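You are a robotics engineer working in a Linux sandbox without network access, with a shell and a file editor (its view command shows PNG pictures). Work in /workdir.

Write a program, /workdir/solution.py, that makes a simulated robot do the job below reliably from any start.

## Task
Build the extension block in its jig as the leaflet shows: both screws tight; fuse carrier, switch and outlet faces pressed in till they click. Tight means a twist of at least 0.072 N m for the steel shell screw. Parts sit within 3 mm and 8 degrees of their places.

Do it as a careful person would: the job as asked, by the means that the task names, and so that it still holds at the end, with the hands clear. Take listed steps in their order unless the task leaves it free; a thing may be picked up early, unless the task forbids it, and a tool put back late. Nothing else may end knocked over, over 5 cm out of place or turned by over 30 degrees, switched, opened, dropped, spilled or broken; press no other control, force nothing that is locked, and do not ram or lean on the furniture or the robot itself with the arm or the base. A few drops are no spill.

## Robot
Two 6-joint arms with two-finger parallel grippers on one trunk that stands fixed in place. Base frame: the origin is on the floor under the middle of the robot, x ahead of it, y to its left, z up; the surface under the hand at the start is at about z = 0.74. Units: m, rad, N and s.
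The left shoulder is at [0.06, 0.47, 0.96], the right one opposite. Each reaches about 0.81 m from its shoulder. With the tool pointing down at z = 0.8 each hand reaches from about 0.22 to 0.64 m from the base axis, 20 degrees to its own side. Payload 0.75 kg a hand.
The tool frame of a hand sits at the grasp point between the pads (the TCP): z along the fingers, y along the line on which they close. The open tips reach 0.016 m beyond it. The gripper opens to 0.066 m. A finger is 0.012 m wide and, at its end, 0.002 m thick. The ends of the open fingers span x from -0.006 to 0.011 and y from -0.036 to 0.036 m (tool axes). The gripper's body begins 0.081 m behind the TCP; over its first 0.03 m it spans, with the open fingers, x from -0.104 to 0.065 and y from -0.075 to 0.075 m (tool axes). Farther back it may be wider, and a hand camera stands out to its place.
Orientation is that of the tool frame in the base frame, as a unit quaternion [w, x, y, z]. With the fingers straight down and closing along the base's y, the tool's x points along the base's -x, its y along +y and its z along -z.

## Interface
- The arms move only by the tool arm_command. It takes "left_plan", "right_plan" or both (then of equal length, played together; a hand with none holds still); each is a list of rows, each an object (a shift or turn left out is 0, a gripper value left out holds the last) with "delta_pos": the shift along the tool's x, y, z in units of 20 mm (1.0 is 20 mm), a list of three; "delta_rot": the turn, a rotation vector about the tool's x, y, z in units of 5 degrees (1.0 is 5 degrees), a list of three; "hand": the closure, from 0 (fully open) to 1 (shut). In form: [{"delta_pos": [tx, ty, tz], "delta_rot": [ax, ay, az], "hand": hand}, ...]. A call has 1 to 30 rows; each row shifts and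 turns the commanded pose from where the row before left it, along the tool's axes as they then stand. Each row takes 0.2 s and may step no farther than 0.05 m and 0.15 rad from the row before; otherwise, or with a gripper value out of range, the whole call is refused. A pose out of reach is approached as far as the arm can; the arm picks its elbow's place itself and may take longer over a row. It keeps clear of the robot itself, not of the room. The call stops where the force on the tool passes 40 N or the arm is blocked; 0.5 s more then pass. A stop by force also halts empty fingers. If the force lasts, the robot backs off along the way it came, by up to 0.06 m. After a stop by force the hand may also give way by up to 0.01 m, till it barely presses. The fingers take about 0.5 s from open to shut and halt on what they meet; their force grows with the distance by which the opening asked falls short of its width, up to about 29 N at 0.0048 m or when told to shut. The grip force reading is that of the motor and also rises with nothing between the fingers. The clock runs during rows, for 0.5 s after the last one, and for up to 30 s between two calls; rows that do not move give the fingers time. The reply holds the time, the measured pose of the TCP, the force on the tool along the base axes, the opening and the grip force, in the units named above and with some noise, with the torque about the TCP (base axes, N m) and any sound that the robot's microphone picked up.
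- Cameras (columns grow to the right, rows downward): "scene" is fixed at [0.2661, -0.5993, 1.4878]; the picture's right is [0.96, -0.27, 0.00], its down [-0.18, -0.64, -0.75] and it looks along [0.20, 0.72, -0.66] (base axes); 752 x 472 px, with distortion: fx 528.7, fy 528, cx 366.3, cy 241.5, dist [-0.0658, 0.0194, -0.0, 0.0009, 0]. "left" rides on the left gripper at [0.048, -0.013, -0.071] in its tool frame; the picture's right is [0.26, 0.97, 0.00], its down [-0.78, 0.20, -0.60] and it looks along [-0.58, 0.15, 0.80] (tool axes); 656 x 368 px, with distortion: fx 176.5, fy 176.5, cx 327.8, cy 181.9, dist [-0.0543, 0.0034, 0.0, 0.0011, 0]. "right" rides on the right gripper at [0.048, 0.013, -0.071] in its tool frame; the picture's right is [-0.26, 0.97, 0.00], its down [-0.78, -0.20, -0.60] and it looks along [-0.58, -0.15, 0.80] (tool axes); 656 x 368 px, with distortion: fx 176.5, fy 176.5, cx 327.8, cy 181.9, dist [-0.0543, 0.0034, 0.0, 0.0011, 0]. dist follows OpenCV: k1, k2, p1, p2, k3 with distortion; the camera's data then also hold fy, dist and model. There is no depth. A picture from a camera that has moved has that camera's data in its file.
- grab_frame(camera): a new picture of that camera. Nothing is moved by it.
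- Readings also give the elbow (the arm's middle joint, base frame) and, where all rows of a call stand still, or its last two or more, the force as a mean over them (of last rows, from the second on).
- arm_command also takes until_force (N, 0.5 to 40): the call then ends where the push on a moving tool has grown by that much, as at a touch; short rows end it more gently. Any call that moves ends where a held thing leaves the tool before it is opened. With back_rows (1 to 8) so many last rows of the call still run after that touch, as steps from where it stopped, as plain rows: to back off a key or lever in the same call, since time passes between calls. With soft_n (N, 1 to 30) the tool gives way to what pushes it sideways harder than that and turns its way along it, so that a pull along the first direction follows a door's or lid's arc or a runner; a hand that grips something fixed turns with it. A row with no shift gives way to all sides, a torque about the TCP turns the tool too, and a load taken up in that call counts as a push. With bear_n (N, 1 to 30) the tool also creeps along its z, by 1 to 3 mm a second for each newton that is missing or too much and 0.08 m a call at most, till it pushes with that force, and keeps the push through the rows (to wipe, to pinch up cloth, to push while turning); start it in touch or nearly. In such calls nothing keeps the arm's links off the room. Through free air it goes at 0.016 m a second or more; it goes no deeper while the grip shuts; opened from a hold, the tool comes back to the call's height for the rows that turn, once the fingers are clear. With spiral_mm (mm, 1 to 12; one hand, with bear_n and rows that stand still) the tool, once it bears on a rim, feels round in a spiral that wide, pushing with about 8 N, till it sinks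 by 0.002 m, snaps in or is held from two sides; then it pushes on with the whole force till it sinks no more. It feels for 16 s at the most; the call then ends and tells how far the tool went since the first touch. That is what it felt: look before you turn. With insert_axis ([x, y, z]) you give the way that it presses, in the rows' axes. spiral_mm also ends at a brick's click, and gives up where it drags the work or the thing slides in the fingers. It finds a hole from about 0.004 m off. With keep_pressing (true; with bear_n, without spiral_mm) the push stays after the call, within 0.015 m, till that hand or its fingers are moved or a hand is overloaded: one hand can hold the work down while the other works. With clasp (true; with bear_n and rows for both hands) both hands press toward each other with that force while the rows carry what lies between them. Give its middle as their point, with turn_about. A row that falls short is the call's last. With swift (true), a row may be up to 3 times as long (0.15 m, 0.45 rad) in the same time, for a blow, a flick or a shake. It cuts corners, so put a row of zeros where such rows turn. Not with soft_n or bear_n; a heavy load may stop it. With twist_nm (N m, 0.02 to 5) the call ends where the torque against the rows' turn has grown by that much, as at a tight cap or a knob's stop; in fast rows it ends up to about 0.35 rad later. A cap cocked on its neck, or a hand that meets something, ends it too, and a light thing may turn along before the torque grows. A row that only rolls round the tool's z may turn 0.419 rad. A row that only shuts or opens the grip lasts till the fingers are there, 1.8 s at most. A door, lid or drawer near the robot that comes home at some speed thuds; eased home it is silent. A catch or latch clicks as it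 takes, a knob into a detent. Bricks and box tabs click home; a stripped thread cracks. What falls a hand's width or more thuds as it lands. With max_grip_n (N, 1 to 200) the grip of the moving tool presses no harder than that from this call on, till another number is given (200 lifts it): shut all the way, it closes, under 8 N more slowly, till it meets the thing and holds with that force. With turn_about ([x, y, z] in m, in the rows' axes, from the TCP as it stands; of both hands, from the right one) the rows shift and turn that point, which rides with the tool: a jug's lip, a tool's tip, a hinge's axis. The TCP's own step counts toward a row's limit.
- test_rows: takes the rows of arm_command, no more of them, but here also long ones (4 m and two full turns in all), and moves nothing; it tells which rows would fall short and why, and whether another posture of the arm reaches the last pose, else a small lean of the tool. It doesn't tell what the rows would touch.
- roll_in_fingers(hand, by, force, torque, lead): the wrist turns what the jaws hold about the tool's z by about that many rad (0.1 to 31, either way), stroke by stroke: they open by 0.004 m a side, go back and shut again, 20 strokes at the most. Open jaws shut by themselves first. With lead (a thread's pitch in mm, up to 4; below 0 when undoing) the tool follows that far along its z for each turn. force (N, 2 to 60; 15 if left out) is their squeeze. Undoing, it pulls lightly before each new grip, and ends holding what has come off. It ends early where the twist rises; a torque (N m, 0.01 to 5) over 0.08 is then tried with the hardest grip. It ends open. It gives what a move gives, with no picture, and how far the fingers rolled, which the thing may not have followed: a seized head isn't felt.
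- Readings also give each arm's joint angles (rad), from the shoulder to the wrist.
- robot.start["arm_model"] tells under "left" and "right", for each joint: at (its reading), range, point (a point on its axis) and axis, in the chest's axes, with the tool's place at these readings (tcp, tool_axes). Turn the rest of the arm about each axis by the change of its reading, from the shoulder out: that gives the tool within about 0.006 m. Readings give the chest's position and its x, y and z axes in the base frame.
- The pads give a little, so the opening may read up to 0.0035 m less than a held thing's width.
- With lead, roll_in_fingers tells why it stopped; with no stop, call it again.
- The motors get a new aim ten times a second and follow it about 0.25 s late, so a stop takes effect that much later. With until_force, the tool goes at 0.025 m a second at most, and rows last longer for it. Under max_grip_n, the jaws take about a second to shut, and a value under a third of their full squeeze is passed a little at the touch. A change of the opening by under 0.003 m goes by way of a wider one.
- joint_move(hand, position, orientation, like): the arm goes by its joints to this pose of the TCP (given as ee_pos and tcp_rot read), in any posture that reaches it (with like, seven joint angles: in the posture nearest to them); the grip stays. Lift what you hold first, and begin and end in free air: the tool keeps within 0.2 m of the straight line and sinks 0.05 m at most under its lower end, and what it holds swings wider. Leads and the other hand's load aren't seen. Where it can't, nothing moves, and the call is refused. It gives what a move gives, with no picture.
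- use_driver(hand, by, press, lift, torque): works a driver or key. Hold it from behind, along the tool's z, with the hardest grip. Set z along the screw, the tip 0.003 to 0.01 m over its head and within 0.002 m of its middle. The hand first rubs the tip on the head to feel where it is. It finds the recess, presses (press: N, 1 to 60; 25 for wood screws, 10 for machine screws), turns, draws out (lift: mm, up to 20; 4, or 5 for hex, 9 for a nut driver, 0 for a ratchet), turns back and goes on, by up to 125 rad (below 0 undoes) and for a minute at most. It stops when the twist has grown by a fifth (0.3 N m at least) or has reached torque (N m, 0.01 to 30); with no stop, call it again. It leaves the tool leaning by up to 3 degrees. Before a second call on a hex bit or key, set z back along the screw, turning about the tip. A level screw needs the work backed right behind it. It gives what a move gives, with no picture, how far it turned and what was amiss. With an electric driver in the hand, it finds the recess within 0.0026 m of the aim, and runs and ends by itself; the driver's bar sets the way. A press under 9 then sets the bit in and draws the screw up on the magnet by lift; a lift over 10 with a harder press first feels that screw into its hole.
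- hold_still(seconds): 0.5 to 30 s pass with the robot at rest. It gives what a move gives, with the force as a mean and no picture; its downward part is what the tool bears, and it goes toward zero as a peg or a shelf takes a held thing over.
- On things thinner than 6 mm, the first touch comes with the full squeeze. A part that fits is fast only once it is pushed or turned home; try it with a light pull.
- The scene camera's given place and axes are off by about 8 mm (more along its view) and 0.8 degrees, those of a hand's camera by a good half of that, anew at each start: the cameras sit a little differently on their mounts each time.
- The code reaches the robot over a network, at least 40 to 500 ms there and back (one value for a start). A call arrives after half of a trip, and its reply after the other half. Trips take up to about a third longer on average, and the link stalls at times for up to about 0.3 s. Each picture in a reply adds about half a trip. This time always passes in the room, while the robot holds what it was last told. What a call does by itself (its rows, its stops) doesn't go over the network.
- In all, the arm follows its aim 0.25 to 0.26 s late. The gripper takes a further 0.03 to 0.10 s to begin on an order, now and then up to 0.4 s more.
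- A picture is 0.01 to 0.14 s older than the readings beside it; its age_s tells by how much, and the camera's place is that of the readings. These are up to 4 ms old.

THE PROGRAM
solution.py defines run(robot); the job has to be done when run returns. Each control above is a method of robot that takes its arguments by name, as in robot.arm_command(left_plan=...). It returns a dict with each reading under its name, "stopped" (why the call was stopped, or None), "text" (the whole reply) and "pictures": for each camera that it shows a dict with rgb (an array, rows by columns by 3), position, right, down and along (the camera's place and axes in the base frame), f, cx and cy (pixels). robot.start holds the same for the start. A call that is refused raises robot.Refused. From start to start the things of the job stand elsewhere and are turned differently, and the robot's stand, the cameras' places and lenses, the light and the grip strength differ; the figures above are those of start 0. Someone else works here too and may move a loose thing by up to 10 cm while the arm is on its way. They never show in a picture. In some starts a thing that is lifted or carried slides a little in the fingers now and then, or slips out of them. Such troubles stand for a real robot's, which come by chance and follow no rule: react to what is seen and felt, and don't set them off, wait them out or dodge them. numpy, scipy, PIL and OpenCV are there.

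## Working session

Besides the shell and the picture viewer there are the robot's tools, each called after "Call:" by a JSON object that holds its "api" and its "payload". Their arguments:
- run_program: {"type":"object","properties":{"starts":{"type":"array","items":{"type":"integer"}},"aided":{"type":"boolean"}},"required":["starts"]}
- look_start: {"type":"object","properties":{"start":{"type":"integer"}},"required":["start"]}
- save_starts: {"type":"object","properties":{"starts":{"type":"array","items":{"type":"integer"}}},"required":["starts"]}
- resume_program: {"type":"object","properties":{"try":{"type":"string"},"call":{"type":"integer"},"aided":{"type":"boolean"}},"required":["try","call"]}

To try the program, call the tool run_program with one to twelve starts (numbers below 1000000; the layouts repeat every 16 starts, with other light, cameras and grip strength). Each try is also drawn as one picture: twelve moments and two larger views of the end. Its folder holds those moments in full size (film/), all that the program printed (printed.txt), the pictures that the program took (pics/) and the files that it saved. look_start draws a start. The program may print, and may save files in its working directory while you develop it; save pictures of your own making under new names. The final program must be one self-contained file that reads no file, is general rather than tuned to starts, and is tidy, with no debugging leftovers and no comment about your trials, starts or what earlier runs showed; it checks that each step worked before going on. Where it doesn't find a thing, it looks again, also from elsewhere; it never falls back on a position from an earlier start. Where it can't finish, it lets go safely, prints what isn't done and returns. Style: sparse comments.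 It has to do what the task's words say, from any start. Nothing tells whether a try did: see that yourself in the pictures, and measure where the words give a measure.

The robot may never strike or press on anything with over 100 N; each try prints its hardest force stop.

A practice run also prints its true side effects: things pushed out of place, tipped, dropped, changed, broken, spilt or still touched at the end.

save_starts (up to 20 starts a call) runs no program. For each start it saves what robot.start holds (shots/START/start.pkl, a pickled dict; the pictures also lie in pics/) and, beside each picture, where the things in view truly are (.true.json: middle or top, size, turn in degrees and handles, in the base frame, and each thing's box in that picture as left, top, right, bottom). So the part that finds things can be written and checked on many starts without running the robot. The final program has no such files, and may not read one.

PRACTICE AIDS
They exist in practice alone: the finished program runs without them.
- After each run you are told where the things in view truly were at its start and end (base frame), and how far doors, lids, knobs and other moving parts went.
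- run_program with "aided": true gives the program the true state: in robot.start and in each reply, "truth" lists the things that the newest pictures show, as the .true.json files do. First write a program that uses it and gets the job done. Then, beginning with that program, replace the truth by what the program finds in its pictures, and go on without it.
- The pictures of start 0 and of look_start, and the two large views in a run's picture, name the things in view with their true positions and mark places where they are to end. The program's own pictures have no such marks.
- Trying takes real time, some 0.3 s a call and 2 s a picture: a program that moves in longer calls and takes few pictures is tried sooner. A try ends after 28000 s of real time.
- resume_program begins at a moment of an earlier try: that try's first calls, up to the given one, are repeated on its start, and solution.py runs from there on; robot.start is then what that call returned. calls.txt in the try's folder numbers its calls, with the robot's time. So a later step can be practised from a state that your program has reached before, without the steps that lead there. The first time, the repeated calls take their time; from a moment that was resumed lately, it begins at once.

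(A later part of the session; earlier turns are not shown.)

```bash
cd /workdir; cat src/60_handling.py src/70_board.py src/80_assembly.py; cat dev/exp5.py; cat dev/aid.py dev/build.py
```

```text
# ---------------------------------------------------------------- picking up and setting down

SHELL_BLOCKS = (walls(0, 214, 50, 3, 0, RIM) + [box(0, 0, 214, 50, 0, 7)] + [box(x, 0, 10, 10, 0, 27) for x in SCREW_X]
                + [box(a * 94, b * 23.3, 8, 2.4, 0, 20) for a in (-1, 1) for b in (-1, 1)])
WORKING_X = .415


class Handling(Finder):
    def obstacles(self, without=None, sunk=0):
        if not self.parts:
            return super().obstacles()
        return Obstacles(self.furniture(sunk) + [around(self.jig, solid, 'shell') for solid in SHELL_BLOCKS]
                         + [part.block() for part in self.parts if part is not without and part.grip is None])

    def working_pose(self):
        return self.home @ at(y=min(WORKING_X - self.home[0, 3], 0) / MM)

    def crowding(self, arm, T, width, obstacles, gaps=(.012, .007)):
        """The cost of having the fingers around a thing at this tool pose, and the opening for it."""
        near, best = obstacles.near(T[:3, 3], .17), (np.inf, OPEN)
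        shut = near.arm_clearance(arm.side, inverse(arm.side, T), hand_points(width))
        for k, opening in enumerate(np.minimum(width + np.array(gaps), OPEN)):
            if shut > .001 and best[0] > .4 * k:
                clearances = near.distances(apply(T, hand_points(opening))).min(1)
                above = near.distances(apply(shifted(T, .015 * Z), hand_points(opening))).min()
                room, body = min(shut, clearances.min(), above), clearances[-len(HAND_POINTS):].min()
                cost = .4 * k + (max(.005 - room, 0) / .0025) ** 2 + (max(.015 - body, 0) / .008) ** 2
                best = min(best, (cost if room > .001 else np.inf, opening))
        return best

    def put_costs(self, arm, kind, places, G, seating):
        """The cost of the arm's posture at each place; a part that seeks its seat leans outward."""
        tools = places @ G
        if not seating:
            return awkwardness(arm.side, tools)
        out = unit((tools[:, :3, 3] - SHOULDER[arm.side]) * [1, 1, 0])
        aslant = np.abs(np.cross(out, tools[:, :3, 1])[:, 2])
        tools[:, :3, 3] += out * norm(kind.lean) * HAND
        return 2 * (awkwardness(arm.side, tools) + aslant * (kind is SCREW))

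    def plan(self, part, goals, seating=False, arms=None):
        """The best arm and grip to take the part to one of the goals, each a cost and a pose in the jig's frame."""
        kind, best = part.kind, Record(cost=np.inf, part=part)
        if not goals:
            return best
        here, there = self.obstacles(part, 3), self.obstacles(part, 0 if seating else 3)
        extra, places = np.array([cost for cost, _ in goals]), self.jig @ np.array([T for _, T in goals])
        places[:, 2, 3] += (kind.catch + .003) * (seating and kind in (SCREW, FACE))
        if part.grip is None:
            grips = [grip for grip in kind.grips if grip.seating or not seating]
            tools = part.T @ np.array([grip.T for grip in grips])
            options = [(cost + grip.cost, arm, grip) for arm in self.arms.values()
                       for cost, grip in zip(awkwardness(arm.side, tools), grips) if cost < np.inf]
        else:
            options = [(0, arm, Record(T=part.grip, width=arm.opening)) for arm in self.arms.values() if arm.part is part]
        checks = 0
        for cost, arm, grip in sorted(options, key=lambda option: option[0]):
            if cost + extra.min() > best.cost - .05 or checks > 2500:
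                break
            puts = extra + self.put_costs(arm, kind, places, grip.T, seating)
            if cost + puts.min() >= best.cost - .05:
                continue
            crowded, opening = self.crowding(arm, part.T @ grip.T, grip.width, here) if part.grip is None else (0, OPEN)
            for k in np.argsort(puts)[:12]:
                checks += 1
                total = cost + crowded + puts[k]
                if total >= best.cost - .05:
                    break
                total += self.crowding(arm, places[k] @ grip.T, grip.width, there, (.007,))[0] * (1 + seating)
                if total < best.cost:
                    best = Record(cost=total, part=part, arm=arm, G=grip.T, width=grip.width, opening=opening,
                                  pick_cost=cost + crowded, goal=goals[k][1])
        return best

    def plan_seating(self, part, seat):
        return self.plan(part, [(0, seat @ twin) for twin in part.kind.twins], True)

    def plan_rest(self, part, seats):
        """To a free place that is handy for one of the seats; the part ends upright or a quarter turn nearer to it."""
        kind, cell, low = part.kind, .005, np.array([-.48, -.3, 0])
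        grid = low + cell * np.moveaxis(np.indices((192, 80, 1)), 0, -1)[:, :, 0]
        inside = inside_board(grid)
        grid[..., 2] = -BOARD_THICKNESS * MM * (inside < 0)
        things = Obstacles([b for b in self.obstacles(part).blocks if b.name not in ('bench', 'board')])
        room = np.array([things.distances(apply(self.jig, row + .005 * Z)).min(1) for row in grid])
        bench = np.minimum(np.abs(grid[..., 0]) - BOARD[2] / 2 * MM - .008,
                           apply(inv(self.home) @ self.jig, grid)[..., 1] - BENCH_FRONT)
        room = np.minimum(room, np.where(inside > 0, inside + .012 * (kind is UPPER), bench))
        spots, work = grid[::3, ::3].reshape(-1, 3), self.working_pose()
        later = np.where(spots[:, 2:] < 0, apply(self.jig, spots), apply(work, spots))
        handy = [norm((later - shoulder)[:, :2]) for shoulder in SHOULDER.values()
                 if min(norm(((work @ seat)[:3, 3] - shoulder)[:2]) for seat in seats) < .61]
        fixed = 25 * np.clip(np.min(handy, 0) - .55, 0, .2) + 1. * (spots[:, 2] < 0) + 1.5 * norm(spots - [0, -.11, 0])
        tips = [np.eye(3)] if part.T[2, 2] > -.5 else [R for R in flat_poses(kind) if abs(R[2, 2]) < .5]
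        goals, wanted = [], .03 if kind is SCREW else .022
        for tip, yaw in itertools.product(tips, np.arange(0, 360, 30) * DEG):
            R = rot(Z * yaw) @ tip
            skin = (kind.skin - kind.middle) @ R.T
            index = np.clip((spots[:, None, :2] + skin[:, :2] - low[:2]) / cell + .5, 0, np.array(room.shape) - 1).astype(int)
            free = room[index[..., 0], index[..., 1]].min(1)
            costs = fixed + (np.maximum(wanted - free, 0) / .012) ** 2 + .2 * abs(np.sin(yaw)) + 99 * (free < .006)
            foot = -(kind.shape.corners - kind.middle) @ R[2]
            goals += [(costs[k], pose(R, spots[k] + Z * foot.max() - R @ kind.middle)) for k in np.argsort(costs)[:120:2]
                      if costs[k] < 99]
        return self.plan(part, goals)

    def lower(self, arm, T, **options):
        """Comes down on a tool pose from above, correcting on the way."""
        arm.move(shifted(T, .014 * Z), step=.009, **options)
        arm.trim()
        arm.move(shifted(T, .006 * Z), step=.003, fine=True)
        arm.trim()
        return arm.move(T, step=.002, fine=True)

    def rise(self, arm, height):
        arm.settle()
        T = arm.T
        path = arm.line(shifted(T, .012 * Z), step=.004, fine=True)
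        return arm.play(path + list(arm.sweep(path[-1], arm.raised(path[-1], T[2, 3] + height))))

    def refit(self, part, view):
        kind, T = part.kind, part.T
        views = self.screened(kind, [view], [other for other in self.parts if other is not part])
        flat, shifts = np.abs(T[2, :3]).max() > .995, lattice((7, 7, 0), 1)
        fits = []
        for turn in (0, -10, 10)[:1 if kind is UPPER or kind is SCREW and flat else 3]:
            start = nudged(T, np.r_[0, 0, 0, 0, 0, turn * DEG], part.centre)
            match = edge_match(kind.shape, start, views, shifts, 1.2) - (norm(shifts) / .03) ** 2
            for shift in [shifts[match.argmax()]] + [0 * Z] * (turn == 0):
                fits.append(self.weigh(kind, shifted(start, shift), flat, views, (2, 2, .4, .3, .3, 5) if flat else (2, 2, 1, 3, 3, 4)))
        found = max(fits, key=lambda found: found.worth)
        note('  refit', kind.name, found.worth, found.score, found.colour, (gap(T, found.T) * 1e3).round(1), DEV.robot.err(kind, found.T))  #D
        picture(view, [(kind.shape, found.T)], 'refit')  #D
        if found.worth < (.55 if kind is SCREW else .7):
            raise Lost(f'the {kind.name} is not where it was')
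        part.place(found.T)

    def see_held(self, part, arm, view):
        """Corrects the grip by a picture; the part may have slid down or swung in the fingers."""
        kind, T, axes = part.kind, view.tool @ inv(part.grip), view.tool[:3, :3]
        pivot, down = apply(part.grip, np.array([PAD_X, 0, 11]) * MM), unit(axes[:, 1] * axes[2, 1] - Z)
        fits = []
        for slide, swing in [(0, 0), (2.5, 0), (5, 0), (8, 0), (0, 7), (0, -7), (0, 15), (0, -15)]:
            start = nudged(T, np.r_[down * slide * MM, axes[:, 1] * swing * DEG], apply(T, pivot))
            found = fit([kind.shape], start, [view], (.8, .3, .6, .4, 1.5, .4), (3, 2, 1.5), axes, pivot)
            fits.append((found.score - .03 * (slide + abs(swing) > 0) - .004 * (slide + abs(swing)), found.T))
        score, found = max(fits, key=lambda entry: entry[0])
        note('  held', kind.name, np.round([f[0] for f in fits], 2), (gap(inv(view.tool) @ T @ pose(p=pivot), inv(view.tool) @ found @ pose(p=pivot)) * 1e3).round(1), 'tilt', np.arccos(min(found[2, 2], 1)) / DEG, DEV.robot.true(kind, found)['tilt'])  #D
        picture(view, [(kind.shape, found)], 'held')  #D
        part.T, part.grip = found, inv(found) @ view.tool

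    def check_hold(self, arm):
        if abs(arm.width - arm.opening + .0012) > .0025:
            raise Lost(f'the {arm.part.kind.name} is not held as it should be')

    def pick(self, plan):
        if plan.cost == np.inf:
            raise Trouble(f'no way to grip the {plan.part.kind.name}')
        part, arm = plan.part, plan.arm
        note('pick', part.kind.name, arm.side, 'cost', plan.cost, plan.pick_cost, 'tilt', np.arccos(-(part.T @ plan.G)[2, 2]) / DEG, 'q', inverse(arm.side, part.T @ plan.G))  #D
        for _ in range(3):
            T, planned = part.T @ plan.G, part.centre
            self.go(arm, arm.raised(inverse(arm.side, T @ at(z=-28)), T[2, 3] + .035), max(plan.opening, .04), .015)
            self.refit(part, self.look(arm))
            if norm(part.centre - planned) < .005:
                break
        T = part.T @ plan.G
        cost, opening = self.crowding(arm, T, plan.width, self.obstacles(part, 3))
        if cost + awkwardness(arm.side, T) > plan.pick_cost + 1:
            raise Trouble(f'the planned grip does not suit the {part.kind.name}')
        self.lower(arm, T, opening=opening)
        if norm(gap(T, arm.T)[:3]) > .0012:
            arm.trim()
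            arm.move(T, step=.001, fine=True)
        note('  at', (gap(T, arm.T) * 1e3).round(1))  #D
        arm.settle()
        arm.stay(5, opening=0)
        slip = gap(np.eye(4), inv(T) @ arm.T) * [1, 0, 1, 0, 1, 0]
        part.grip, arm.part, arm.opening = plan.G @ nudged(np.eye(4), slip), part, plan.width
        note('  width', arm.width * 1e3, (gap(T, arm.T) * 1e3).round(1))  #D
        self.check_hold(arm)
        self.rise(arm, .03)
        self.check_hold(arm)

    def let_go(self, arm, by=.009):
        part, arm.part = arm.part, None
        part.T, part.grip = arm.T @ inv(part.grip), None
        arm.settle()
        arm.stay(4, opening=min(arm.opening + by, OPEN))

    def carry(self, arm, goal, height):
        """Takes the held part to a height over a pose in the jig's frame, and looks how it is held there."""
        part = arm.part
        T = shifted(self.jig @ goal @ part.grip, Z * height)
        self.go(arm, arm.raised(inverse(arm.side, T), T[2, 3] + .018), margin=.012)
        arm.move(T, step=.005)
        arm.trim()
        self.check_hold(arm)
        self.see_held(part, arm, self.look(arm, True))

    def set_down(self, plan):
        part, arm = plan.part, plan.arm
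        self.carry(arm, plan.goal, .018)
        T = self.jig @ plan.goal
        self.lower(arm, shifted(T @ part.grip, -.0012 * Z))
        note('set down', part.kind.name, plan.goal[:3, 3] * 1e3, (gap(T @ part.grip, arm.T) * 1e3).round(1), DEV.robot.true(part.kind, T)['tilt'])  #D
        self.let_go(arm, .012)
        part.place(shifted(T, gap(T, part.T)[:3] * [1, 1, 0]))
        self.rise(arm, .04)
        note('  ', DEV.robot.err(part.kind, part.T))  #D

    def recover(self, part, trouble):
        """Leaves the hands empty and the part's place known."""
        note('TROUBLE', trouble)  #D
        for arm in self.arms.values():
            if arm.part and abs(arm.width - arm.opening) < .004:
                self.rise(arm, .03)
                plan = self.plan_rest(part, part.kind.seats)
                if plan.cost < np.inf:
                    try:
                        return self.set_down(plan)
                    except Trouble:
                        pass
            if arm.part:
                trouble = Lost()
                self.let_go(arm, .012)
            if arm.T[2, 3] < self.jig[2, 3] + .06:
                self.rise(arm, .04)
        if isinstance(trouble, Lost):
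            self.find(part)

    def shift(self, part, seats):
        plan = self.plan_rest(part, seats)
        self.pick(plan)
        self.set_down(plan)


# ---------------------------------------------------------------- sliding the board

HANDLES = {'right': [((187, -33), 28)], 'left': [((-245, 0), 16), ((-245, 40), 16), ((-165, 0), 16)]}


class Board(Handling):
    stuck = False

    def in_the_way(self, points, goal):
        return any(inside_board(apply(inv(T), points)).max() > -.008 for T in [self.jig] + between(self.jig, goal, .02))

    def rides(self, part):
        local = inv(self.jig) @ part.T
        return (apply(local, part.kind.shape.corners)[:, 2].min() > -.003
                and inside_board(apply(local, part.kind.middle)) > (.025 if part.kind is UPPER else .006))

    def take_handle(self, arm, goal):
        obstacles = Obstacles([b for b in self.obstacles(sunk=3).blocks if b.name != 'fixture'])
        options = []
        for (point, width), yaw, pitch in itertools.product(HANDLES[arm.side], (0, np.pi), np.arange(-40, 41, 5) * DEG):
            R = downward(yaw, pitch)
            G = pose(R, (np.r_[point, 1 + 4.6 * abs(np.sin(pitch))] - R @ [PAD_X, 0, 16]) * MM)
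            cost = awkwardness(arm.side, np.array([self.jig, goal]) @ G).sum()
            if cost < np.inf:
                crowded, opening = self.crowding(arm, self.jig @ G, width * MM, obstacles)
                cost += crowded + self.crowding(arm, goal @ G, width * MM, Obstacles(driver(self.home, 334, 24)))[0]
                options.append((cost, opening, width * MM, G))
        cost, opening, width, G = min(options, key=lambda option: option[0], default=[np.inf] * 4)
        if cost == np.inf:
            raise Trouble('no way to take hold of the board')
        T = self.jig @ G
< truncated lines 269-326 >
...part.kind.size)
            try:
                self.shift(part, part.kind.seats)
                self.stuck = False
            except Trouble as trouble:
                self.stuck = True
                self.recover(part, trouble)
        raise Trouble('the bench in front of the board could not be cleared')


# ---------------------------------------------------------------- putting the parts in

class Approach:
    """Places of a held part's leading corner about the seat's rim: outward from the shoulder, across and up, in mm."""

    def __init__(self, arm, home):
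        self.arm, self.part, kind = arm, arm.part, arm.part.kind
        self.out = level(arm.goal[0])
        self.axes = np.array([self.out, np.cross(Z, self.out), Z])
        sides = np.sign(self.out @ home[:3, :3])
        self.corner, self.lean = sides * kind.foot, home[:3, :3] @ (sides[[1, 0, 2]] * [-1, 1, 0] * kind.lean)
        self.rim = shifted(home, Z * kind.depth)

    def tool(self, place, leaning=1):
        step = np.r_[np.array(place) * MM @ self.axes, self.lean * leaning]
        return nudged(self.rim, step, apply(self.rim, self.corner)) @ self.part.grip

    def place(self):
        return self.axes @ (apply(self.arm.T @ inv(self.part.grip), self.corner) - apply(self.rim, self.corner)) / MM

    def move(self, *places, leaning=1, **options):
        self.arm.move(*[self.tool(place, leaning) for place in places], fine=True, **options)
        return self.place()


class Assembly(Board):
    def fetch(self, part, seat):
        """Picks the part up for its seat; one that lies badly for that is first set down handier."""
        plan = self.plan_seating(part, seat)
        for _ in range(3):
            note('plan', part.kind.name, plan.cost)  #D
            if plan.cost < (5 if part.kind is SCREW else 2.5):
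                break
            rest = self.plan_rest(part, [seat])
            if rest.cost == np.inf:
                break
            now, part.T = part.T, self.jig @ rest.goal
            after, part.T = self.plan_seating(part, seat), now
            note('  rest', rest.cost, after.cost)  #D
            if plan.cost < after.cost + 1.5 + .3 * rest.cost + 2 * (part.kind is SCREW) and plan.cost < np.inf:
                break
            self.pick(rest)
            self.set_down(rest)
            plan = self.plan_seating(part, seat)
        self.pick(plan)
        return plan

    def hover(self, arm, goal):
        """Brings the held part over its seat, leaning, until a picture shows it there."""
        kind = arm.part.kind
        self.carry(arm, goal, kind.depth + .008)
        way = Approach(arm, self.jig @ goal)
        if abs(way.place()[1]) > 2:
            arm.move(way.tool((-3, 0, 7), 0), step=.002)
            arm.trim()
            self.look(arm, True)
        return Approach(arm, self.jig @ goal)

    def resync(self, arm):
        """After the robot's own motions the commanded pose is unknown; a move by the joints makes it known again."""
        arm.send([shifted(arm.aim, Z * .004 * k) for k in range(1, 8)])
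        T = shifted(arm.read_pose, Z * .01)
        orientation = np.roll(Rotation.from_matrix(T[:3, :3]).as_quat(), 1)
        arm.read(arm.robot.joint_move(hand=arm.side, position=T[:3, 3].tolist(), orientation=orientation.tolist()))
        arm.aim = T
        arm.settle()


from lib import *
#AID
class Lab(Assembly):
    def tz(self,arm):
        p=arm.part; p.T=arm.T@inv(p.grip); t=DEV.robot.true(p.kind,p.T); return (t['foot_top_z'][0]-self.jig[2,3]*0-.752)*1e3,t['tilt']
    def one(self,way,aside,force,rimz,first=False):
        arm=way.arm; F=way.out*.4*force-Z*force
        now=way.place()
        if now[2]<3: arm.settle(); way.move((now[0]-.5,now[1],now[2]+3),(now[0]-1.5,now[1],5),step=.003)
        if first:
            way.move((-7,aside,6),(-5.5,aside,3.5),step=.0015); arm.trim()
            p=way.move((-3.5,aside,0),step=.001,force=F)
        else:
            path=arm.line(way.tool((-7,aside-.5,5)),step=.003,fine=True); more=arm.line(way.tool((-3.5,aside,0)),step=.0013,fine=True,start=forward(arm.side,path[-1]))
            arm.play(path+more,force=[F*0]*len(path)+[F*k for k in np.linspace(0,1,len(more))]); p=way.place()
        tr=[(p,self.tz(arm))]; dropped=False
        for along in (-2,-.5,1,2.5,4):
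            n=way.move((along,aside,0),step=.0005,force=F); tr.append((n,self.tz(arm)))
            if n[2]<p[2]-1.4 or along-n[0]>2.8 or n[0]>2.5: break
        arm.settle(); e=way.move((n[0],n[1],n[2]),leaning=0,step=.0005,force=F*.7); 
        e=way.move((e[0],e[1],e[2]-1),leaning=0,step=.0005,force=-Z*3); tz=self.tz(arm)
        ok=tz[0]<rimz-1.6 and tz[1]<7
        note('PASS',way.part.kind.name,f'lean {norm(way.lean)/DEG:.0f} F{force} a{aside}','IN' if ok else 'no',' '.join(f'({q[0]:.1f},{q[1]:.1f},{q[2]:.1f}|{t[0]-rimz:.0f})' for q,t in tr),f'end ({e[0]:.1f},{e[1]:.1f},{e[2]:.1f}|{tz[0]-rimz:.0f} t{tz[1]})')
        return ok
    def lift(self,way):
        arm=way.arm; arm.settle(); n=way.place(); way.move((n[0],n[1],4),(-3,0,7),leaning=0,step=.002); arm.trim()
    def press(self,way,forces):
        arm=way.arm; arm.sounds.clear(); n=way.place()
        for f in forces:
            z=way.place()[2]; arm.move(way.tool((n[0],n[1],z-1.5),0),step=.001,force=-Z*f,fine=True); arm.stay(1,force=-Z*f)
            note('  press',f,way.place().round(1),self.tz(arm),arm.sounds)
            if 'snap' in arm.sounds: break
        arm.settle(); arm.stay(2)
    def put_in(self,part,seat,trials):
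        plan=self.fetch(part,seat); arm=plan.arm; kind=part.kind; way=self.hover(arm,plan.goal); rimz=(seat[2,3]+kind.depth)*1e3
        note('hover q',arm.q,'tilt',np.arccos(-arm.T[2,2])/DEG,way.place().round(1),DEV.robot.rel(part)); base=way.lean.copy(); ok=False
        todo=[(l,a,True) for l in trials for a in(0,.7,-.7,1.4,-1.4)]+[(1,a,False) for a in(0,.6,-.6,1.2,-1.2,1.8,-1.8)*2]
        for k,(l,a,again) in enumerate(todo):
            first=k%5==0
            if first and k:
                self.lift(way); self.see_held(part,arm,self.look(arm,True)); way=Approach(arm,self.jig@plan.goal); base=way.lean.copy()
            way.lean=base*l; ok=self.one(way,a,self.force,rimz,first)
            if ok and not again: break
            self.lift(way)
        if not ok: raise Trouble('not in')
        if kind is STRIP:
            n=way.place(); d=way.axes@self.jig[:3,0]
            for s in(1.5,-1.5,0): note('  shuffle',way.move(np.r_[n[:2],-6.6]+d*s,leaning=0,step=.0007,force=-Z*1.5+self.jig[:3,0]*s).round(1),self.tz(arm))
        self.press(way,(4,6,8,11,14,18) if kind in(FUSE,SWITCH) else (3,5) if kind is not SCREW else (1.5,3))
        snapped='snap' in arm.sounds; self.let_go(arm); where=part.T; part.T=self.jig@plan.goal; part.seat=seat
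        if kind is SCREW: part.T=shifted(part.T,Z*(where[2,3]-part.T[2,3]))
        self.rise(arm,.03); v=self.look(arm,True); picture(v,[(kind.shape,part.T)],'done'); note('done',kind.name,DEV.robot.rel(part))
        if kind is FACE and not snapped:
            R=arm.T[:3,:3]; T=pose(R,apply(part.T,[0,0,.0118+.004])-R@[.0034,0,.016]); arm.move(shifted(T,Z*.008),step=.005,opening=0); arm.trim(); arm.move(T,step=.002,fine=True); arm.sounds.clear()
            for f in(4,7,10,14,18,22):
                arm.move(shifted(T,-Z*.004),step=.001,force=-Z*f,fine=True); arm.stay(1,force=-Z*f); note('  top',f,(gap(T,arm.T)[:3]*1e3).round(1),DEV.robot.rel(part),arm.sounds)
                if 'snap' in arm.sounds: break
            self.rise(arm,.03); v=self.look(arm,True); picture(v,[(kind.shape,part.T)],'done'); note('done',kind.name,DEV.robot.rel(part))
    def tighten(self,part,torque):
        c=apply(self.jig@part.seat,[0,0,.016]); arm=min(self.arms.values(),key=lambda a:norm(c-SHOULDER[a.side]))
        R=min([self.jig[:3,:3]@downward(a) for a in np.arange(0,360,15)*DEG],key=lambda R:abs(inverse(arm.side,pose(R,c))[5]))
        T=pose(R,c+Z*.0015-R@[.0008,0,.016]); self.go(arm,inverse(arm.side,shifted(T,Z*.03)),.018,.012); v=self.look(arm,True); picture(v,[(SCREW.shape,part.T)],'screw')
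        self.lower(arm,T); note('at',(gap(T,arm.T)*1e3).round(1),arm.q,DEV.robot.rel(part)); checkpoint(self,'roll')
        arm.settle(); arm.stay(4,opening=0); note('grip',arm.width,(gap(T,arm.T)*1e3).round(1))
        for by in (3,6,12,25,31,31,31):
            t=DEV.robot.now; r=arm.robot.roll_in_fingers(hand=arm.side,by=by,force=15,torque=torque,lead=.1); arm.read(r)
            note('rolled',by,f'{DEV.robot.now-t:.0f}s',(gap(T,arm.T)*1e3).round(1),arm.width,DEV.robot.rel(part))
            if 'twist' in r['text'].split('chest axes')[-1] and DEV.robot.true(SCREW,part.T)['foot_top_z'][1]<.7865 or 'nothing' in r['text']: break
        self.resync(arm); part.T=self.jig@part.seat; v=self.look(arm,True); picture(v,[(SCREW.shape,part.T)],'tight'); note('tight',DEV.robot.rel(part))
    def install(self,kind,seat,trials):
        for _ in range(3):
            part=min([p for p in self.parts if p.kind is kind and p.seat is None],key=lambda p:self.plan_seating(p,seat).cost+norm(p.centre-(self.jig@seat)[:3,3]))
            try: return self.put_in(part,seat,trials)
            except Trouble as t: self.recover(part,t); trials=[]
def run(robot):
    from rec import Rec
    robot=Truth(Rec(robot)); S=DEV.S=Lab(robot); sid=start_id(robot); S.force=1.5 if sid%2 else 2.5
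    try:
        S.scan(); S.take_stock(); checkpoint(S,'stock'); S.bring_near(); note('board',robot.jig()[:3,3],S.jig[:3,3])
        for kind in ((STRIP,SWITCH,FUSE,SLEEVE) if sid in(6,8,12,13) else (UPPER,SCREW,FACE)):
            for n,seat in enumerate(kind.seats[:2]):
                checkpoint(S,f'{kind.name} {n}'); S.install(kind,seat,[] if n or kind is UPPER else [1,0] if kind in(STRIP,SCREW) else [1,0,1.7])
            if kind is SCREW:
                for k,p in enumerate([p for p in S.parts if p.kind is SCREW and p.seat is not None]): checkpoint(S,'tighten'); S.tighten(p,(.08,.12)[k])
        checkpoint(S,'return'); S.slide(S.home)
    except Exception: note(traceback.format_exc())
import sys,time,pickle,traceback,os; sys.path.insert(0,'/workdir/dev')
np.set_printoptions(precision=3,suppress=True,linewidth=250)
NAMES={'grey cord sleeve':SLEEVE,'upper block shell':UPPER,'brass contact strip':STRIP,'blue fuse carrier':FUSE,'black mains switch':SWITCH,'steel shell screw':SCREW,'pink outlet face':FACE}
DEV=Record(f=None,robot=None,n=0,S=None)
def short(x):
    if isinstance(x,(float,np.floating)): return round(float(x),2)
    if isinstance(x,(tuple,list)): return type(x)(short(y) for y in x)
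    return x
def note(*a):
    if DEV.f is None: DEV.f=open('log.txt','w')
    print(f'[{getattr(DEV.robot,"n",0)} {getattr(DEV.robot,"now",0):.0f}s c{time.process_time():.0f}]',*[short(x) for x in a],file=DEV.f,flush=True)
def picture(v,items,tag):
    os.makedirs('dbg',exist_ok=True); w=copy.copy(v); w.cache={}; w.arm=None; w.rgb=None; w.range=None; w.mask=cv2.imencode('.png',(v.range==0).astype(np.uint8))[1]; w.side=v.arm.side; w.call=v.call=getattr(v,'call',DEV.robot.last)
    w.jig=DEV.S.jig; w.held=v.arm.part and (v.arm.part.kind.name,v.arm.part.grip); w.parts=[(p.kind.name,p.T,p.seat is not None) for p in DEV.S.parts]
    names={id(k.shape):n for n,k in NAMES.items()}; names.update({id(LOWER):'lower',id(CLOSED):'closed',id(MAT_SHAPE):'mat'})
    pickle.dump((vars(w),[(names.get(id(s)),T) for s,T in items]),open(f'dbg/{w.call:04d}_{tag}.pkl','wb'))
def start_id(robot):
    return min(range(16),key=lambda s:norm(np.array(pickle.load(open(f'/workdir/shots/{s}/start.pkl','rb'))['left_ee_pos'])-robot.start['left_ee_pos']))
NOBODY=dict(centre=[0,0,0],tilt=-1,yaw=0,foot_top_z=[0,0],name='')
class Truth:
    def __init__(s,robot): s.r=robot; s.start=robot.start; s.Refused=robot.Refused; s.things=[]; s.n=0; s.now=0; s.last=0; s.add(robot.start); DEV.robot=s
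    def __reduce__(s): return (str,('robot',))
    def add(s,r):
        new=r.get('truth') or []; s.now=r.get('time',s.now); s.new=new
        s.things=[t for t in s.things if not any(n['name']==t['name'] and (norm(np.subtract(n['centre'],t['centre']))<.02 or not any(w in t['name'] for w in('face','screw','strip','eye'))) for n in new)]+list(new)
    def __getattr__(s,name):
        if name.startswith('__'): raise AttributeError(name)
        def call(**kw):
            r=getattr(s.r,name)(**kw); s.n+=1; s.add(r)
            if name=='grab_frame': s.last=s.n
            tail=r['text'].split('chest axes')[-1].split('\n')[1:] if name!='grab_frame' else []
            if r.get('stopped') or tail: note('   >>',name,r.get('stopped') or '',' '.join(tail)[:400])
            return r
        return call
    def get(s,name): return [t for t in s.things if name in t['name']]
    def jig(s):
        t=s.get('lower block shell')
        return at(t[0]['centre'][0]*1e3,t[0]['centre'][1]*1e3,752,t[0]['yaw']*DEG) if t else DEV.S.jig
    def true(s,kind,T):
        c=apply(s.jig()@inv(DEV.S.jig)@T,kind.middle)
        return min([t for t in s.new if NAMES.get(t['name']) is kind] or [t for t in s.things if NAMES.get(t['name']) is kind] or [NOBODY],key=lambda t:norm(t['centre']-c))
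    def err(s,kind,T):
        t=s.true(kind,T); U=s.jig()@inv(DEV.S.jig)@T
        if t is NOBODY: return ''
        return f"err {((apply(U,kind.middle)-t['centre'])*1e3).round(0)} tilt {np.arccos(np.clip(T[2,2],-1,1))/DEG:.0f}/{t['tilt']} yaw {yaw_of(U)/DEG:.0f}/{t['yaw']}"
    def rel(s,part):
        "true place of a part relative to the lower shell"
        t=s.true(part.kind,part.T); J=s.jig()
        return f"true {(apply(inv(J),t['centre'])*1e3).round(0)} yaw {t['yaw']-yaw_of(J)/DEG:.0f} tilt {t['tilt']} z {[round((z-.752)*1e3) for z in t['foot_top_z']]}"
def checkpoint(S,tag):
    os.makedirs('state',exist_ok=True)
    d=dict(jig=S.jig,home=S.home,parts=[(p.kind.name,p.T,p.seat,p.grip) for p in S.parts],
           arms={h:{**{k:v for k,v in vars(a).items() if k not in('robot','reply','masks','part')},'part':a.part and S.parts.index(a.part)} for h,a in S.arms.items()})
    pickle.dump(d,open(f'state/{DEV.robot.n}.pkl','wb')); note('CHECKPOINT',tag)
def restore(S,path):
    d=pickle.load(open(path,'rb')); S.jig,S.home=d['jig'],d['home']; S.parts=[]
    for n,T,seat,grip in d['parts']:
        k=[k for k in KINDS if k.name==n][0]; p=Part(k,T); p.T=T; p.grip=grip; p.seat=None if seat is None else min(k.seats,key=lambda s:norm((s-seat)[:3,3])); S.parts.append(p)
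    for h,v in d['arms'].items():
        a=S.arms[h]; vars(a).update(v); a.part=None if v['part'] is None else S.parts[v['part']]; a.masks={}; a.view()
import glob,sys
src=''.join(open(f).read() for f in sorted(glob.glob('/workdir/src/[0-9]*.py')))
open('/workdir/dev/lib.py','w').write(src.rstrip()+'\n')
if len(sys.argv)>1:
    extra='' if sys.argv[1]=='final' else '\n\n'+open(f'/workdir/dev/{sys.argv[1]}.py').read().replace('#AID',open('/workdir/dev/aid.py').read()).replace('from lib import *','')
    open('/workdir/solution.py','w').write(src.rstrip()+'\n'+extra)
```

```bash
cd /workdir; sed -n 28,98p src/70_board.py; cat dev/dry.py dev/rec.py dev/show.py dev/dbg.py
```

```text
        cost, opening, width, G = min(options, key=lambda option: option[0], default=[np.inf] * 4)
        if cost == np.inf:
            raise Trouble('no way to take hold of the board')
        T = self.jig @ G
        self.travel(arm, arm.raised(inverse(arm.side, T), T[2, 3] + .04), opening, .015)
        self.lower(arm, T)
        arm.stay(5, opening=0)
        arm.opening = width
        note('handle', arm.side, cost, G[:3, 3] * 1e3, arm.width * 1e3, (gap(T, arm.T) * 1e3).round(1))  #D

    def slide(self, goal):
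        """Both hands take the board by its fixtures and slide it."""
        arms, start = list(self.arms.values()), self.jig
        riders = [part for part in self.parts if self.rides(part)]
        for arm in arms:
            self.travel(arm, inverse(arm.side, PARKED[arm.side]), None, .02)
        for arm in arms:
            self.take_handle(arm, goal)
        holds = [inv(start) @ arm.T for arm in arms]
        forces = np.tile(unit(gap(start, goal)[:3]) * 4, (2, 1))
        for k, jig in enumerate(between(start, goal, .008) + [goal] * 6):
            misses = [gap(arm.T, jig @ hold)[:3] * [1, 1, 0] for arm, hold in zip(arms, holds)]
            if jig is goal and norm(misses).max() < .002:
                break
            for arm, hold, force in zip(arms, holds, forces):
                arm.move(jig @ hold, step=.003, force=force - 1.5 * Z)
            for arm, hold, force in zip(arms, holds, forces):
                force += gap(arm.T, jig @ hold)[:3] * [150, 150, 0]
                force *= min(1, 14 / norm(force))
            note(' slide', *[(gap(arm.T, jig @ hold)[:3] * 1e3).round(1) for arm, hold in zip(arms, holds)], forces.round(1).tolist(), [a.reply[a.side + '_ft_force'] for a in arms], [a.reply['stopped'] for a in arms])  #D
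        for arm in arms:
            arm.goal = arm.q
            arm.stay(2)
        for arm in arms:
            arm.stay(3, opening=arm.opening + .01)
            self.rise(arm, .04)
        self.jig = goal
        self.find_jig()
        for part in riders:
            part.T = self.jig @ inv(start) @ part.T

    def find_jig(self):
        views = []
        for arm in self.arms.values():
            sign = np.sign(SHOULDER[arm.side][1])
            T = self.jig @ pose(downward(np.pi / 2), np.array([-sign * 100, -70, 150]) * MM)
            self.go(arm, arm.raised(inverse(arm.side, T), 0), OPEN)
            views.append(arm.look())
        T = fit([MAT_SHAPE], self.jig, views, (10, 10, .3, .1, .1, 3), (16, 10, 6, 3)).T
        found = fit([MAT_SHAPE, LOWER], T, views, (2, 2, .3, .05, .05, 1), (4, 3, 2, 1.5))
        note('jig', found.score, (gap(self.jig, found.T) * 1e3).round(1))  #D
        self.jig = nudged(self.jig, gap(self.jig, found.T) * [1, 1, 0, 0, 0, 1])

    def bring_near(self):
        """Clears the bench in front of the board and pulls the board to where the hands reach every seat."""
        goal = self.working_pose()
        for _ in range(25):
            blocking = [part for part in self.parts
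                        if not self.rides(part) and self.in_the_way(apply(part.T, part.kind.skin), goal)]
            if not blocking:
                return self.slide(goal)
            part = blocking[RANDOM.integers(len(blocking))] if self.stuck else max(blocking, key=lambda part: part.kind.size)
            try:
                self.shift(part, part.kind.seats)
                self.stuck = False
            except Trouble as trouble:
                self.stuck = True
                self.recover(part, trouble)
        raise Trouble('the bench in front of the board could not be cleared')


import os; os.environ['OMP_NUM_THREADS']='1'
import sys; sys.path.insert(0,'/workdir'); sys.path.insert(0,'/workdir/dev')
import solution, pickle, json, numpy as np
from solution import *
from scipy.spatial.transform import Rotation as Ro
NM={'grey cord sleeve':SLEEVE,'upper block shell':UPPER,'brass contact strip':STRIP,'blue fuse carrier':FUSE,'black mains switch':SWITCH,'steel shell screw':SCREW,'pink outlet face':FACE}
def truth(n):
    import glob
    from rec import calls
    T=[t for c in('scene','left','right') for t in json.load(open(f'/workdir/shots/{n}/pics/000_{c}.true.json'))['things']]
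    f=f'/workdir/dev/data/truth{n}.json'
    if os.path.exists(f): T=json.load(open(f))
    return list({(t['name'],tuple(t['centre'])):t for t in T}.values())
class Fake:
    Refused=KeyError
    def __init__(s,n):
        s.start=pickle.load(open(f'/workdir/shots/{n}/start.pkl','rb')); s.t=0; s.n=0; s.p=0; s.start['truth']=truth(n)
        s.T={h:quaternion_pose(s.start[h+'_ee_pos'],s.start[h+'_tcp_rot']) for h in SHOULDER}; s.w={h:.066 for h in SHOULDER}
        s.M={h:inv(s.T[h])@camera_pose(s.start['pictures'][h]) for h in SHOULDER}; s.S=None
    def reply(s,text=''):
        r=dict(s.start,pictures={},stopped=None,time=s.t,text='chest axes'+text); s.n+=1
        for h,T in s.T.items():
            if s.S: a=s.S.arms[h]; T=forward(h,inverse(h,T)-a.friction(a.goal)-a.lag)
            r[h+'_ee_pos']=T[:3,3].tolist(); r[h+'_tcp_rot']=np.roll(Ro.from_matrix(T[:3,:3]).as_quat(),1).tolist(); r[h+'_gripper_width']=s.w[h]
        return r
    def arm_command(s,**k):
        for h in SHOULDER:
            for r in k.get(h+'_plan',[]):
                assert norm(r['delta_pos'])*.02<=.05 and norm(r['delta_rot'])*5*DEG<=.15
                s.T[h]=s.T[h]@pose(rot(np.array(r['delta_rot'])*5*DEG),np.array(r['delta_pos'])*.02); s.t+=.2
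                if 'hand' in r: s.w[h]=.066*(1-r['hand'])
        s.t+=.5; return s.reply('\nheard: snap' if sys._getframe(5).f_code.co_name in('press','push') or sys._getframe(4).f_code.co_name in('press','push') else '')
    def grab_frame(s,camera):
        r=s.reply(); s.p+=1; p=dict(s.start['pictures'][camera])
        if camera!='scene': C=quaternion_pose(r[camera+'_ee_pos'],r[camera+'_tcp_rot'])@s.M[camera]; p.update(position=C[:3,3].tolist(),right=C[:3,0].tolist(),down=C[:3,1].tolist(),along=C[:3,2].tolist())
        r['pictures']={camera:p}; return r
    def joint_move(s,hand,position,orientation): s.T[hand]=quaternion_pose(position,orientation); return s.reply()
    def hold_still(s,seconds): return s.reply()
    def roll_in_fingers(s,**k): return s.reply('\nthe twist at the wrist rose')
def fake_scan(S):
    f.S=S; T=f.start['truth']; t=([t for t in T if t['name']=='extension block work board']+[dict(centre=[.505,.045],yaw=-90)])[0]
    S.jig=S.home=at(t['centre'][0]*1e3,t['centre'][1]*1e3,752,t['yaw']*DEG)@at(0,45)
    for a in S.arms.values():
        a.view(); S.go(a,inverse(a.side,PARKED[a.side]))
        for _ in S.tour_half(a): S.views.append(a.look())
def fake_detect(S,kind,views,others,count,*a):
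    out=[]
    for t in f.start['truth']:
        if NM.get(t['name']) is kind:
            R=rot(Z*t['yaw']*DEG)@rot((Y if kind is SCREW else X)*t['tilt']*DEG); out.append(Record(T=pose(R,t['centre']-R@kind.middle),worth=1.1 if t['tilt']<3 else .9,flat=True,score=.7,colour=.5))
    return out
def fake_identify(S,kind,views,spot,loose=False):
    p=min([p for p in S.parts if p.kind is kind],key=lambda p:norm(p.centre-spot)); return Record(T=p.T,worth=1,flat=True,score=.7,colour=.5)
real_fit=solution.fit
def fake_fit(shapes,T,*a,**k): r=real_fit(shapes,T,*a,**k); r.T=T; r.score=.75; return r
if __name__=='__main__':
    Survey.scan=fake_scan; Finder.detect=fake_detect; Finder.identify=fake_identify; solution.fit=fake_fit; solution.agreement=lambda *a:(.5,.5); Handling.check_hold=lambda *a:None
    solution.edge_match=lambda shape,T,views,shifts,*a:-norm(shifts)
    if hasattr(solution,'Lab') and hasattr(solution.Lab,'tz'): solution.Lab.tz=lambda s,arm:(0,0)
    if hasattr(solution,'dry_patch'): solution.dry_patch()
    os.chdir('/tmp'); f=Fake(int(sys.argv[1])); solution.run(f); print('time',f.t,'calls',f.n,'pics',f.p)
"""dev: records every call of a run; replays it offline"""
import pickle,os,time,copy,glob,cv2
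class Rec:
    def __init__(s,robot):
        s.r=robot; s.start=robot.start; s.Refused=robot.Refused; s.n=0; s.f=open('calls.pkl','wb'); s.put('start',{},robot.start); s.t=time.process_time()
    def put(s,name,kw,r):
        r=dict(r)
        if r.get('pictures'): r['pictures']={k:dict(p,rgb=cv2.imencode('.png',p['rgb'])[1]) for k,p in r['pictures'].items()}
        pickle.dump((name,kw,r),s.f); s.f.flush()
    def __getattr__(s,name):
        def call(**kw):
            r=getattr(s.r,name)(**kw); s.n+=1; s.put(name,kw,r); return r
        return call
    def __reduce__(s): return (str,('robot',))
def calls(run):
    f=open(f'/workdir/runs/{run}/calls.pkl','rb'); out=[]
    while True:
        try: out.append(pickle.load(f))
        except (EOFError,pickle.UnpicklingError): return out
def unpack(r):
    if r.get('pictures'): r=dict(r,pictures={k:dict(p,rgb=cv2.imdecode(p['rgb'],1)) for k,p in r['pictures'].items()})
    return r
class End(BaseException): pass
class Replay:
    Refused=KeyError
    def __init__(s,run,stop=10**9): s.L=calls(run); s.start=unpack(s.L[0][2]); s.n=0; s.stop=stop
    def __getattr__(s,name):
        if name.startswith('__'): raise AttributeError(name)
        def call(**kw):
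            s.n+=1
            if s.n>=min(len(s.L),s.stop): raise End('end')
            if s.L[s.n][0]!=name or set(kw)!=set(s.L[s.n][1]): raise End(f'diverged at {s.n}: {name} vs {s.L[s.n][0]}')
            return unpack(s.L[s.n][2])
        return call
    def __reduce__(s): return (str,('robot',))
from dbg import *
from rec import *
NAMES={'grey cord sleeve':SLEEVE,'upper block shell':UPPER,'brass contact strip':STRIP,'blue fuse carrier':FUSE,'black mains switch':SWITCH,'steel shell screw':SCREW,'pink outlet face':FACE}
LOGS={}
def getview(run,call):
    if run not in LOGS: LOGS[run]=calls(run)
    fs=sorted(glob.glob(f'/workdir/runs/{run}/dbg/{call:04d}_*.pkl')); d,items=pickle.load(open(fs[0],'rb'))
    for f in fs[1:]: items+=pickle.load(open(f,'rb'))[1]
    v=View.__new__(View); v.__dict__.update(d); r=unpack(LOGS[run][call][2]); v.rgb=r['pictures'][d['side']]['rgb']; v.range=(cv2.imdecode(d["mask"],0)==0)*np.int16(9999); v.truth=r.get('truth'); v.tag=fs[0].split('_')[-1][:-4]
    return v,[(LOWER if n=='lower' else NAMES[n].shape,T) for n,T in items if n]
if __name__=='__main__':
    ims=[];lab=[]; plain='-p' in sys.argv; full='-f' in sys.argv; args=[a for a in sys.argv[1:] if a[0]!='-']
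    for a in args:
        if '_' in a: run=a; continue
        v,items=getview(run,int(a)); ims.append(draw(v,[] if plain else items,size=740 if full else 490,crop=[0,0,656,368] if full else [230,20,430,230] if v.side=='left' else [226,20,426,230],flip=False)); lab.append(f'{a} {v.tag}')
    grid(ims,2 if full else 3,labels=lab)
import os; os.environ.setdefault('OMP_NUM_THREADS','1')
from lib import *
import pickle, json, glob, time, sys
np.set_printoptions(precision=3,suppress=True,linewidth=200)
def shot(s): return pickle.load(open(f'/workdir/shots/{s}/start.pkl','rb'))
def draw(v,items,size=400,crop=None,pad=14,flip=True,mask=False):
    pts=[]
    for M,T in items:
        e=M.edges(T,v)
        if len(e.points): pts.append((v.project(apply(T,e.points-e.spans*.22)),v.project(apply(T,e.points+e.spans*.22))))
    h,w=v.rgb.shape[:2]
    if crop is None:
        if pts: a=np.vstack([q[0] for q in pts]); crop=[int(max(0,a[:,0].min()-pad)),int(max(0,a[:,1].min()-pad)),int(min(w,a[:,0].max()+pad)),int(min(h,a[:,1].max()+pad))]
        else: crop=[0,0,w,h]
    im=v.rgb[...,::-1].copy()
    if mask: im[cv2.morphologyEx((v.range==0).astype(np.uint8),cv2.MORPH_GRADIENT,np.ones((2,2),np.uint8))>0]=(255,0,255)
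    im=im[crop[1]:crop[3],crop[0]:crop[2]]; sc=size/max(im.shape[:2])
    im=(255*np.clip(im/np.percentile(im,99.7),0,1)**0.8).astype(np.uint8)
    im=cv2.resize(im,None,fx=sc,fy=sc,interpolation=cv2.INTER_CUBIC)
    for k,(A,B) in enumerate(pts):
        for a,b in zip(A,B):
            f=lambda u:tuple((((u-crop[:2]+.5)*sc-.5)*16).round().astype(int).tolist())
            cv2.line(im,f(a),f(b),[(0,0,255),(0,255,0),(255,128,0),(0,255,255),(255,0,255)][k%5],1,cv2.LINE_AA,4)
    return im[::-1,::-1].copy() if flip else im
def grid(ims,cols,out='/workdir/v/a.png',labels=None):
    h=max(i.shape[0] for i in ims); w=max(i.shape[1] for i in ims); rows=(len(ims)+cols-1)//cols
    W=np.zeros((rows*h,cols*w,3),np.uint8)
    for k,i in enumerate(ims):
        W[k//cols*h:k//cols*h+i.shape[0],k%cols*w:k%cols*w+i.shape[1]]=i
        if labels is not None: cv2.putText(W,str(labels[k]),(k%cols*w+3,k//cols*h+14),0,0.5,(0,255,255),1)
    cv2.imwrite(out,W)
```

```bash
cd /workdir/dev; python3 build.py exp5; timeout 550 python3 dry.py 6 2>&1 | tail -5; head -c 3500 /tmp/log.txt; echo; tail -c 1500 /tmp/log.txt
```

```text
time 339.5999999999917 calls 162 pics 32
[34 69s c5] stock outlet face (0.9, True) err [0. 0. 0.] tilt 26/26 yaw -163/-163.0
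[34 69s c5] stock outlet face (1.1, True) err [0. 0. 0.] tilt 0/0 yaw 26/26.0
[34 69s c5] stock outlet face (1.1, True) err [0. 0. 0.] tilt 0/0 yaw 21/21.0
[34 69s c5] stock fuse carrier (1.1, True) err [0. 0. 0.] tilt 0/0 yaw 106/106.0
[34 69s c5] stock switch (0.9, True) err [0. 0. 0.] tilt 90/90 yaw -72/-72.0
[34 69s c5] stock contact strip (1.1, True) err [0. 0. 0.] tilt 0/0 yaw -90/-90.0
[34 69s c5] stock contact strip (1.1, True) err [0. 0. 0.] tilt 0/0 yaw -90/-90.0
[34 69s c5] stock upper shell (1.1, True) err [0. 0. 0.] tilt 0/0 yaw -9/-9.0
[34 69s c5] stock cord sleeve (1.1, True) err [0. 0. 0.] tilt 0/0 yaw 161/161.0
[34 69s c5] stock screw (1.1, True) err [0. 0. 0.] tilt 0/0 yaw -172/-172.0
[34 69s c5] stock screw (1.1, True) err [0. 0. 0.] tilt 0/0 yaw 105/105.0
[37 76s c6]    look 0.75 32 [ 0. -0.  0.  0.  0.  0.]
[40 84s c6]    look 0.75 965 [0. 0. 0. 0. 0. 0.]
[42 87s c7]    look 0.75 625 [ 0.  0. -0.  0.  0.  0.]
[42 87s c7]   find outlet face near (1, 0.7, 0.5) err [0. 0. 0.] tilt 26/26 yaw -163/-163.0
[45 95s c8]    look 0.75 80 [0. 0. 0. 0. 0. 0.]
[47 101s c8]    look 0.75 500 [0. 0. 0. 0. 0. 0.]
[49 106s c8]    look 0.75 82 [0. 0. 0. 0. 0. 0.]
[49 106s c8]   find switch near (1, 0.7, 0.5) err [0. 0. 0.] tilt 90/90 yaw -72/-72.0
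[49 106s c8] CHECKPOINT stock
[49 106s c9] pick upper shell left cost 0.01 0.0 tilt 0.0 q [-0.87   0.781  1.351  0.     1.009  2.429]
[53 120s c9]    look 0.75 164 [ 0. -0.  0.  0.  0.  0.]
[53 120s c9]   refit upper shell 1.31 0.75 0.5 [0. 0. 0. 0. 0. 0.] err [0. 0. 0.] tilt 0/0 yaw -9/-9.0
[56 124s c9]   at [-0.  0. -0.  0.  0.  0.]
[57 125s c9]   width 0.0 [-0.  0. -0.  0.  0.  0.]
[63 147s c10]    look 0.75 593 [0. 0. 0. 0. 0. 0.]
[63 147s c10]   held upper shell [0.75 0.71 0.7  0.69 0.69 0.69 0.66 0.66] [0. 0. 0. 0. 0. 0.] tilt 0.0 0
[66 150s c10] set down upper shell [   0. -105.    0.] [-0.   0.  -1.2  0.   0.   0. ] 0
[68 153s c10]    err [ 57. -37.  -0.] tilt 0/0 yaw -90/-9.0
[68 153s c11] pick outlet face left cost 0.54 0.16 tilt 11.0 q [-0.241  0.613  1.721 -0.25   0.724 -1.928]
[70 157s c11]    look 0.75 114 [0. 0. 0. 0. 0. 0.]
[70 157s c11]   refit outlet face 1.27 0.75 0.5 [0. 0. 0. 0. 0. 0.] err [0. 0. 0.] tilt 26/26 yaw -163/-163.0
[73 161s c11]   at [-0.  0.  0.  0.  0.  0.]
[74 162s c11]   width 0.0 [-0.  0.  0.  0.  0.  0.]
[79 173s c11]    look 0.75 775 [ 0. -0.  0.  0.  0.  0.]
[79 173s c11]   held outlet face [0.75 0.71 0.7  0.69 0.69 0.69 0.66 0.66] [0. 0. 0. 0. 0. 0.] tilt 0.0 26
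[82 177s c11] set down outlet face [-150.  -60.    0.] [-0.   0.  -1.2  0.   0.   0. ] 26
[84 180s c12]    err [  -9. -127.    5.] tilt 0/26 yaw 90/-163.0
[84 180s c12] pick outlet face left cost 0.24 0.0 tilt 0.0 q [-1.043  0.948  1.053  0.     1.141  1.732]
[87 190s c12]    look 0.75 143 [0. 0. 0. 0. 0. 0.]
[87 190s c12]   refit outlet face 1.31 0.75 0.5 [0. 0. 0. 0. 0. 0.] err [0. 0. 0.] tilt 0/0 yaw 21/21.0
[90 194s c12]   at [ 0. -0.  0.  0.  0.  0.]
[91 195s c12]   width 0.0 [ 0. -0.  0.  0.  0.  0.]
[97 217s c13]    look 0.75 13 [ 0. -0.  0.  0.  0.  0.]
[97 217s c13]   held outlet face [0.75 0.71 0.7  0.69 0.69 0.69 0.66 0.66] [0. 0. 0. 0. 0. 0.] tilt 0.0 0
[100 220s c13] set down outlet face [-150. -120.    0.] [-0.   0.  -1.2  0.   0.   0. ] 0
[102 223s c13]    err [  33. -101.   -0.] tilt 0/0 yaw -90/26.0
[102 223s c13] pick switch right cost 4.18 2.68 tilt 45.0 q [ 0.988  0.504  2.477 -2.346  0.666 
.   0.  -1.2  0.   0.   0. ] 0
[137 289s c16]    err [ 25. 120.  12.] tilt 0/0 yaw -90/161.0
[137 289s c16] pick screw left cost 0.32 0.0 tilt 0.0 q [-0.799  0.578  1.76   0.     0.803  0.51 ]
[141 301s c16]    look 0.75 360 [ 0. -0.  0.  0.  0.  0.]
[141 301s c16]   refit screw 1.31 0.75 0.5 [0. 0. 0. 0. 0. 0.] err [0. 0. 0.] tilt 0/0 yaw 105/105.0
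[144 305s c16]   at [-0. -0.  0.  0.  0.  0.]
[145 306s c16]   width 0.0 [-0. -0.  0.  0.  0.  0.]
[150 321s c17]    look 0.75 0 [0. 0. 0. 0. 0. 0.]
[150 321s c17]   held screw [0.75 0.71 0.7  0.69 0.69 0.69 0.66 0.66] [0. 0. 0. 0. 0. 0.] tilt 0.0 0
[153 324s c17] set down screw [-210. -105.    0.] [-0.   0.  -1.2  0.   0.   0. ] 0
[155 327s c17]    err [86. 90. 12.] tilt 0/0 yaw -90/105.0
[162 340s c17] handle left 0.16 [-248.4    0.    17. ] 0.0 [-0. -0. -0.  0.  0.  0.]
[162 340s c17] Traceback (most recent call last):
  File "/workdir/solution.py", line 1913, in run
    S.scan(); S.take_stock(); checkpoint(S,'stock'); S.bring_near(); note('board',robot.jig()[:3,3],S.jig[:3,3])
                                                     ~~~~~~~~~~~~^^
  File "/workdir/solution.py", line 1696, in bring_near
    return self.slide(goal)
           ~~~~~~~~~~^^^^^^
  File "/workdir/solution.py", line 1653, in slide
    self.take_handle(arm, goal)
    ~~~~~~~~~~~~~~~~^^^^^^^^^^^
  File "/workdir/solution.py", line 1638, in take_handle
    raise Trouble('no way to take hold of the board')
solution.Trouble: no way to take hold of the board
```

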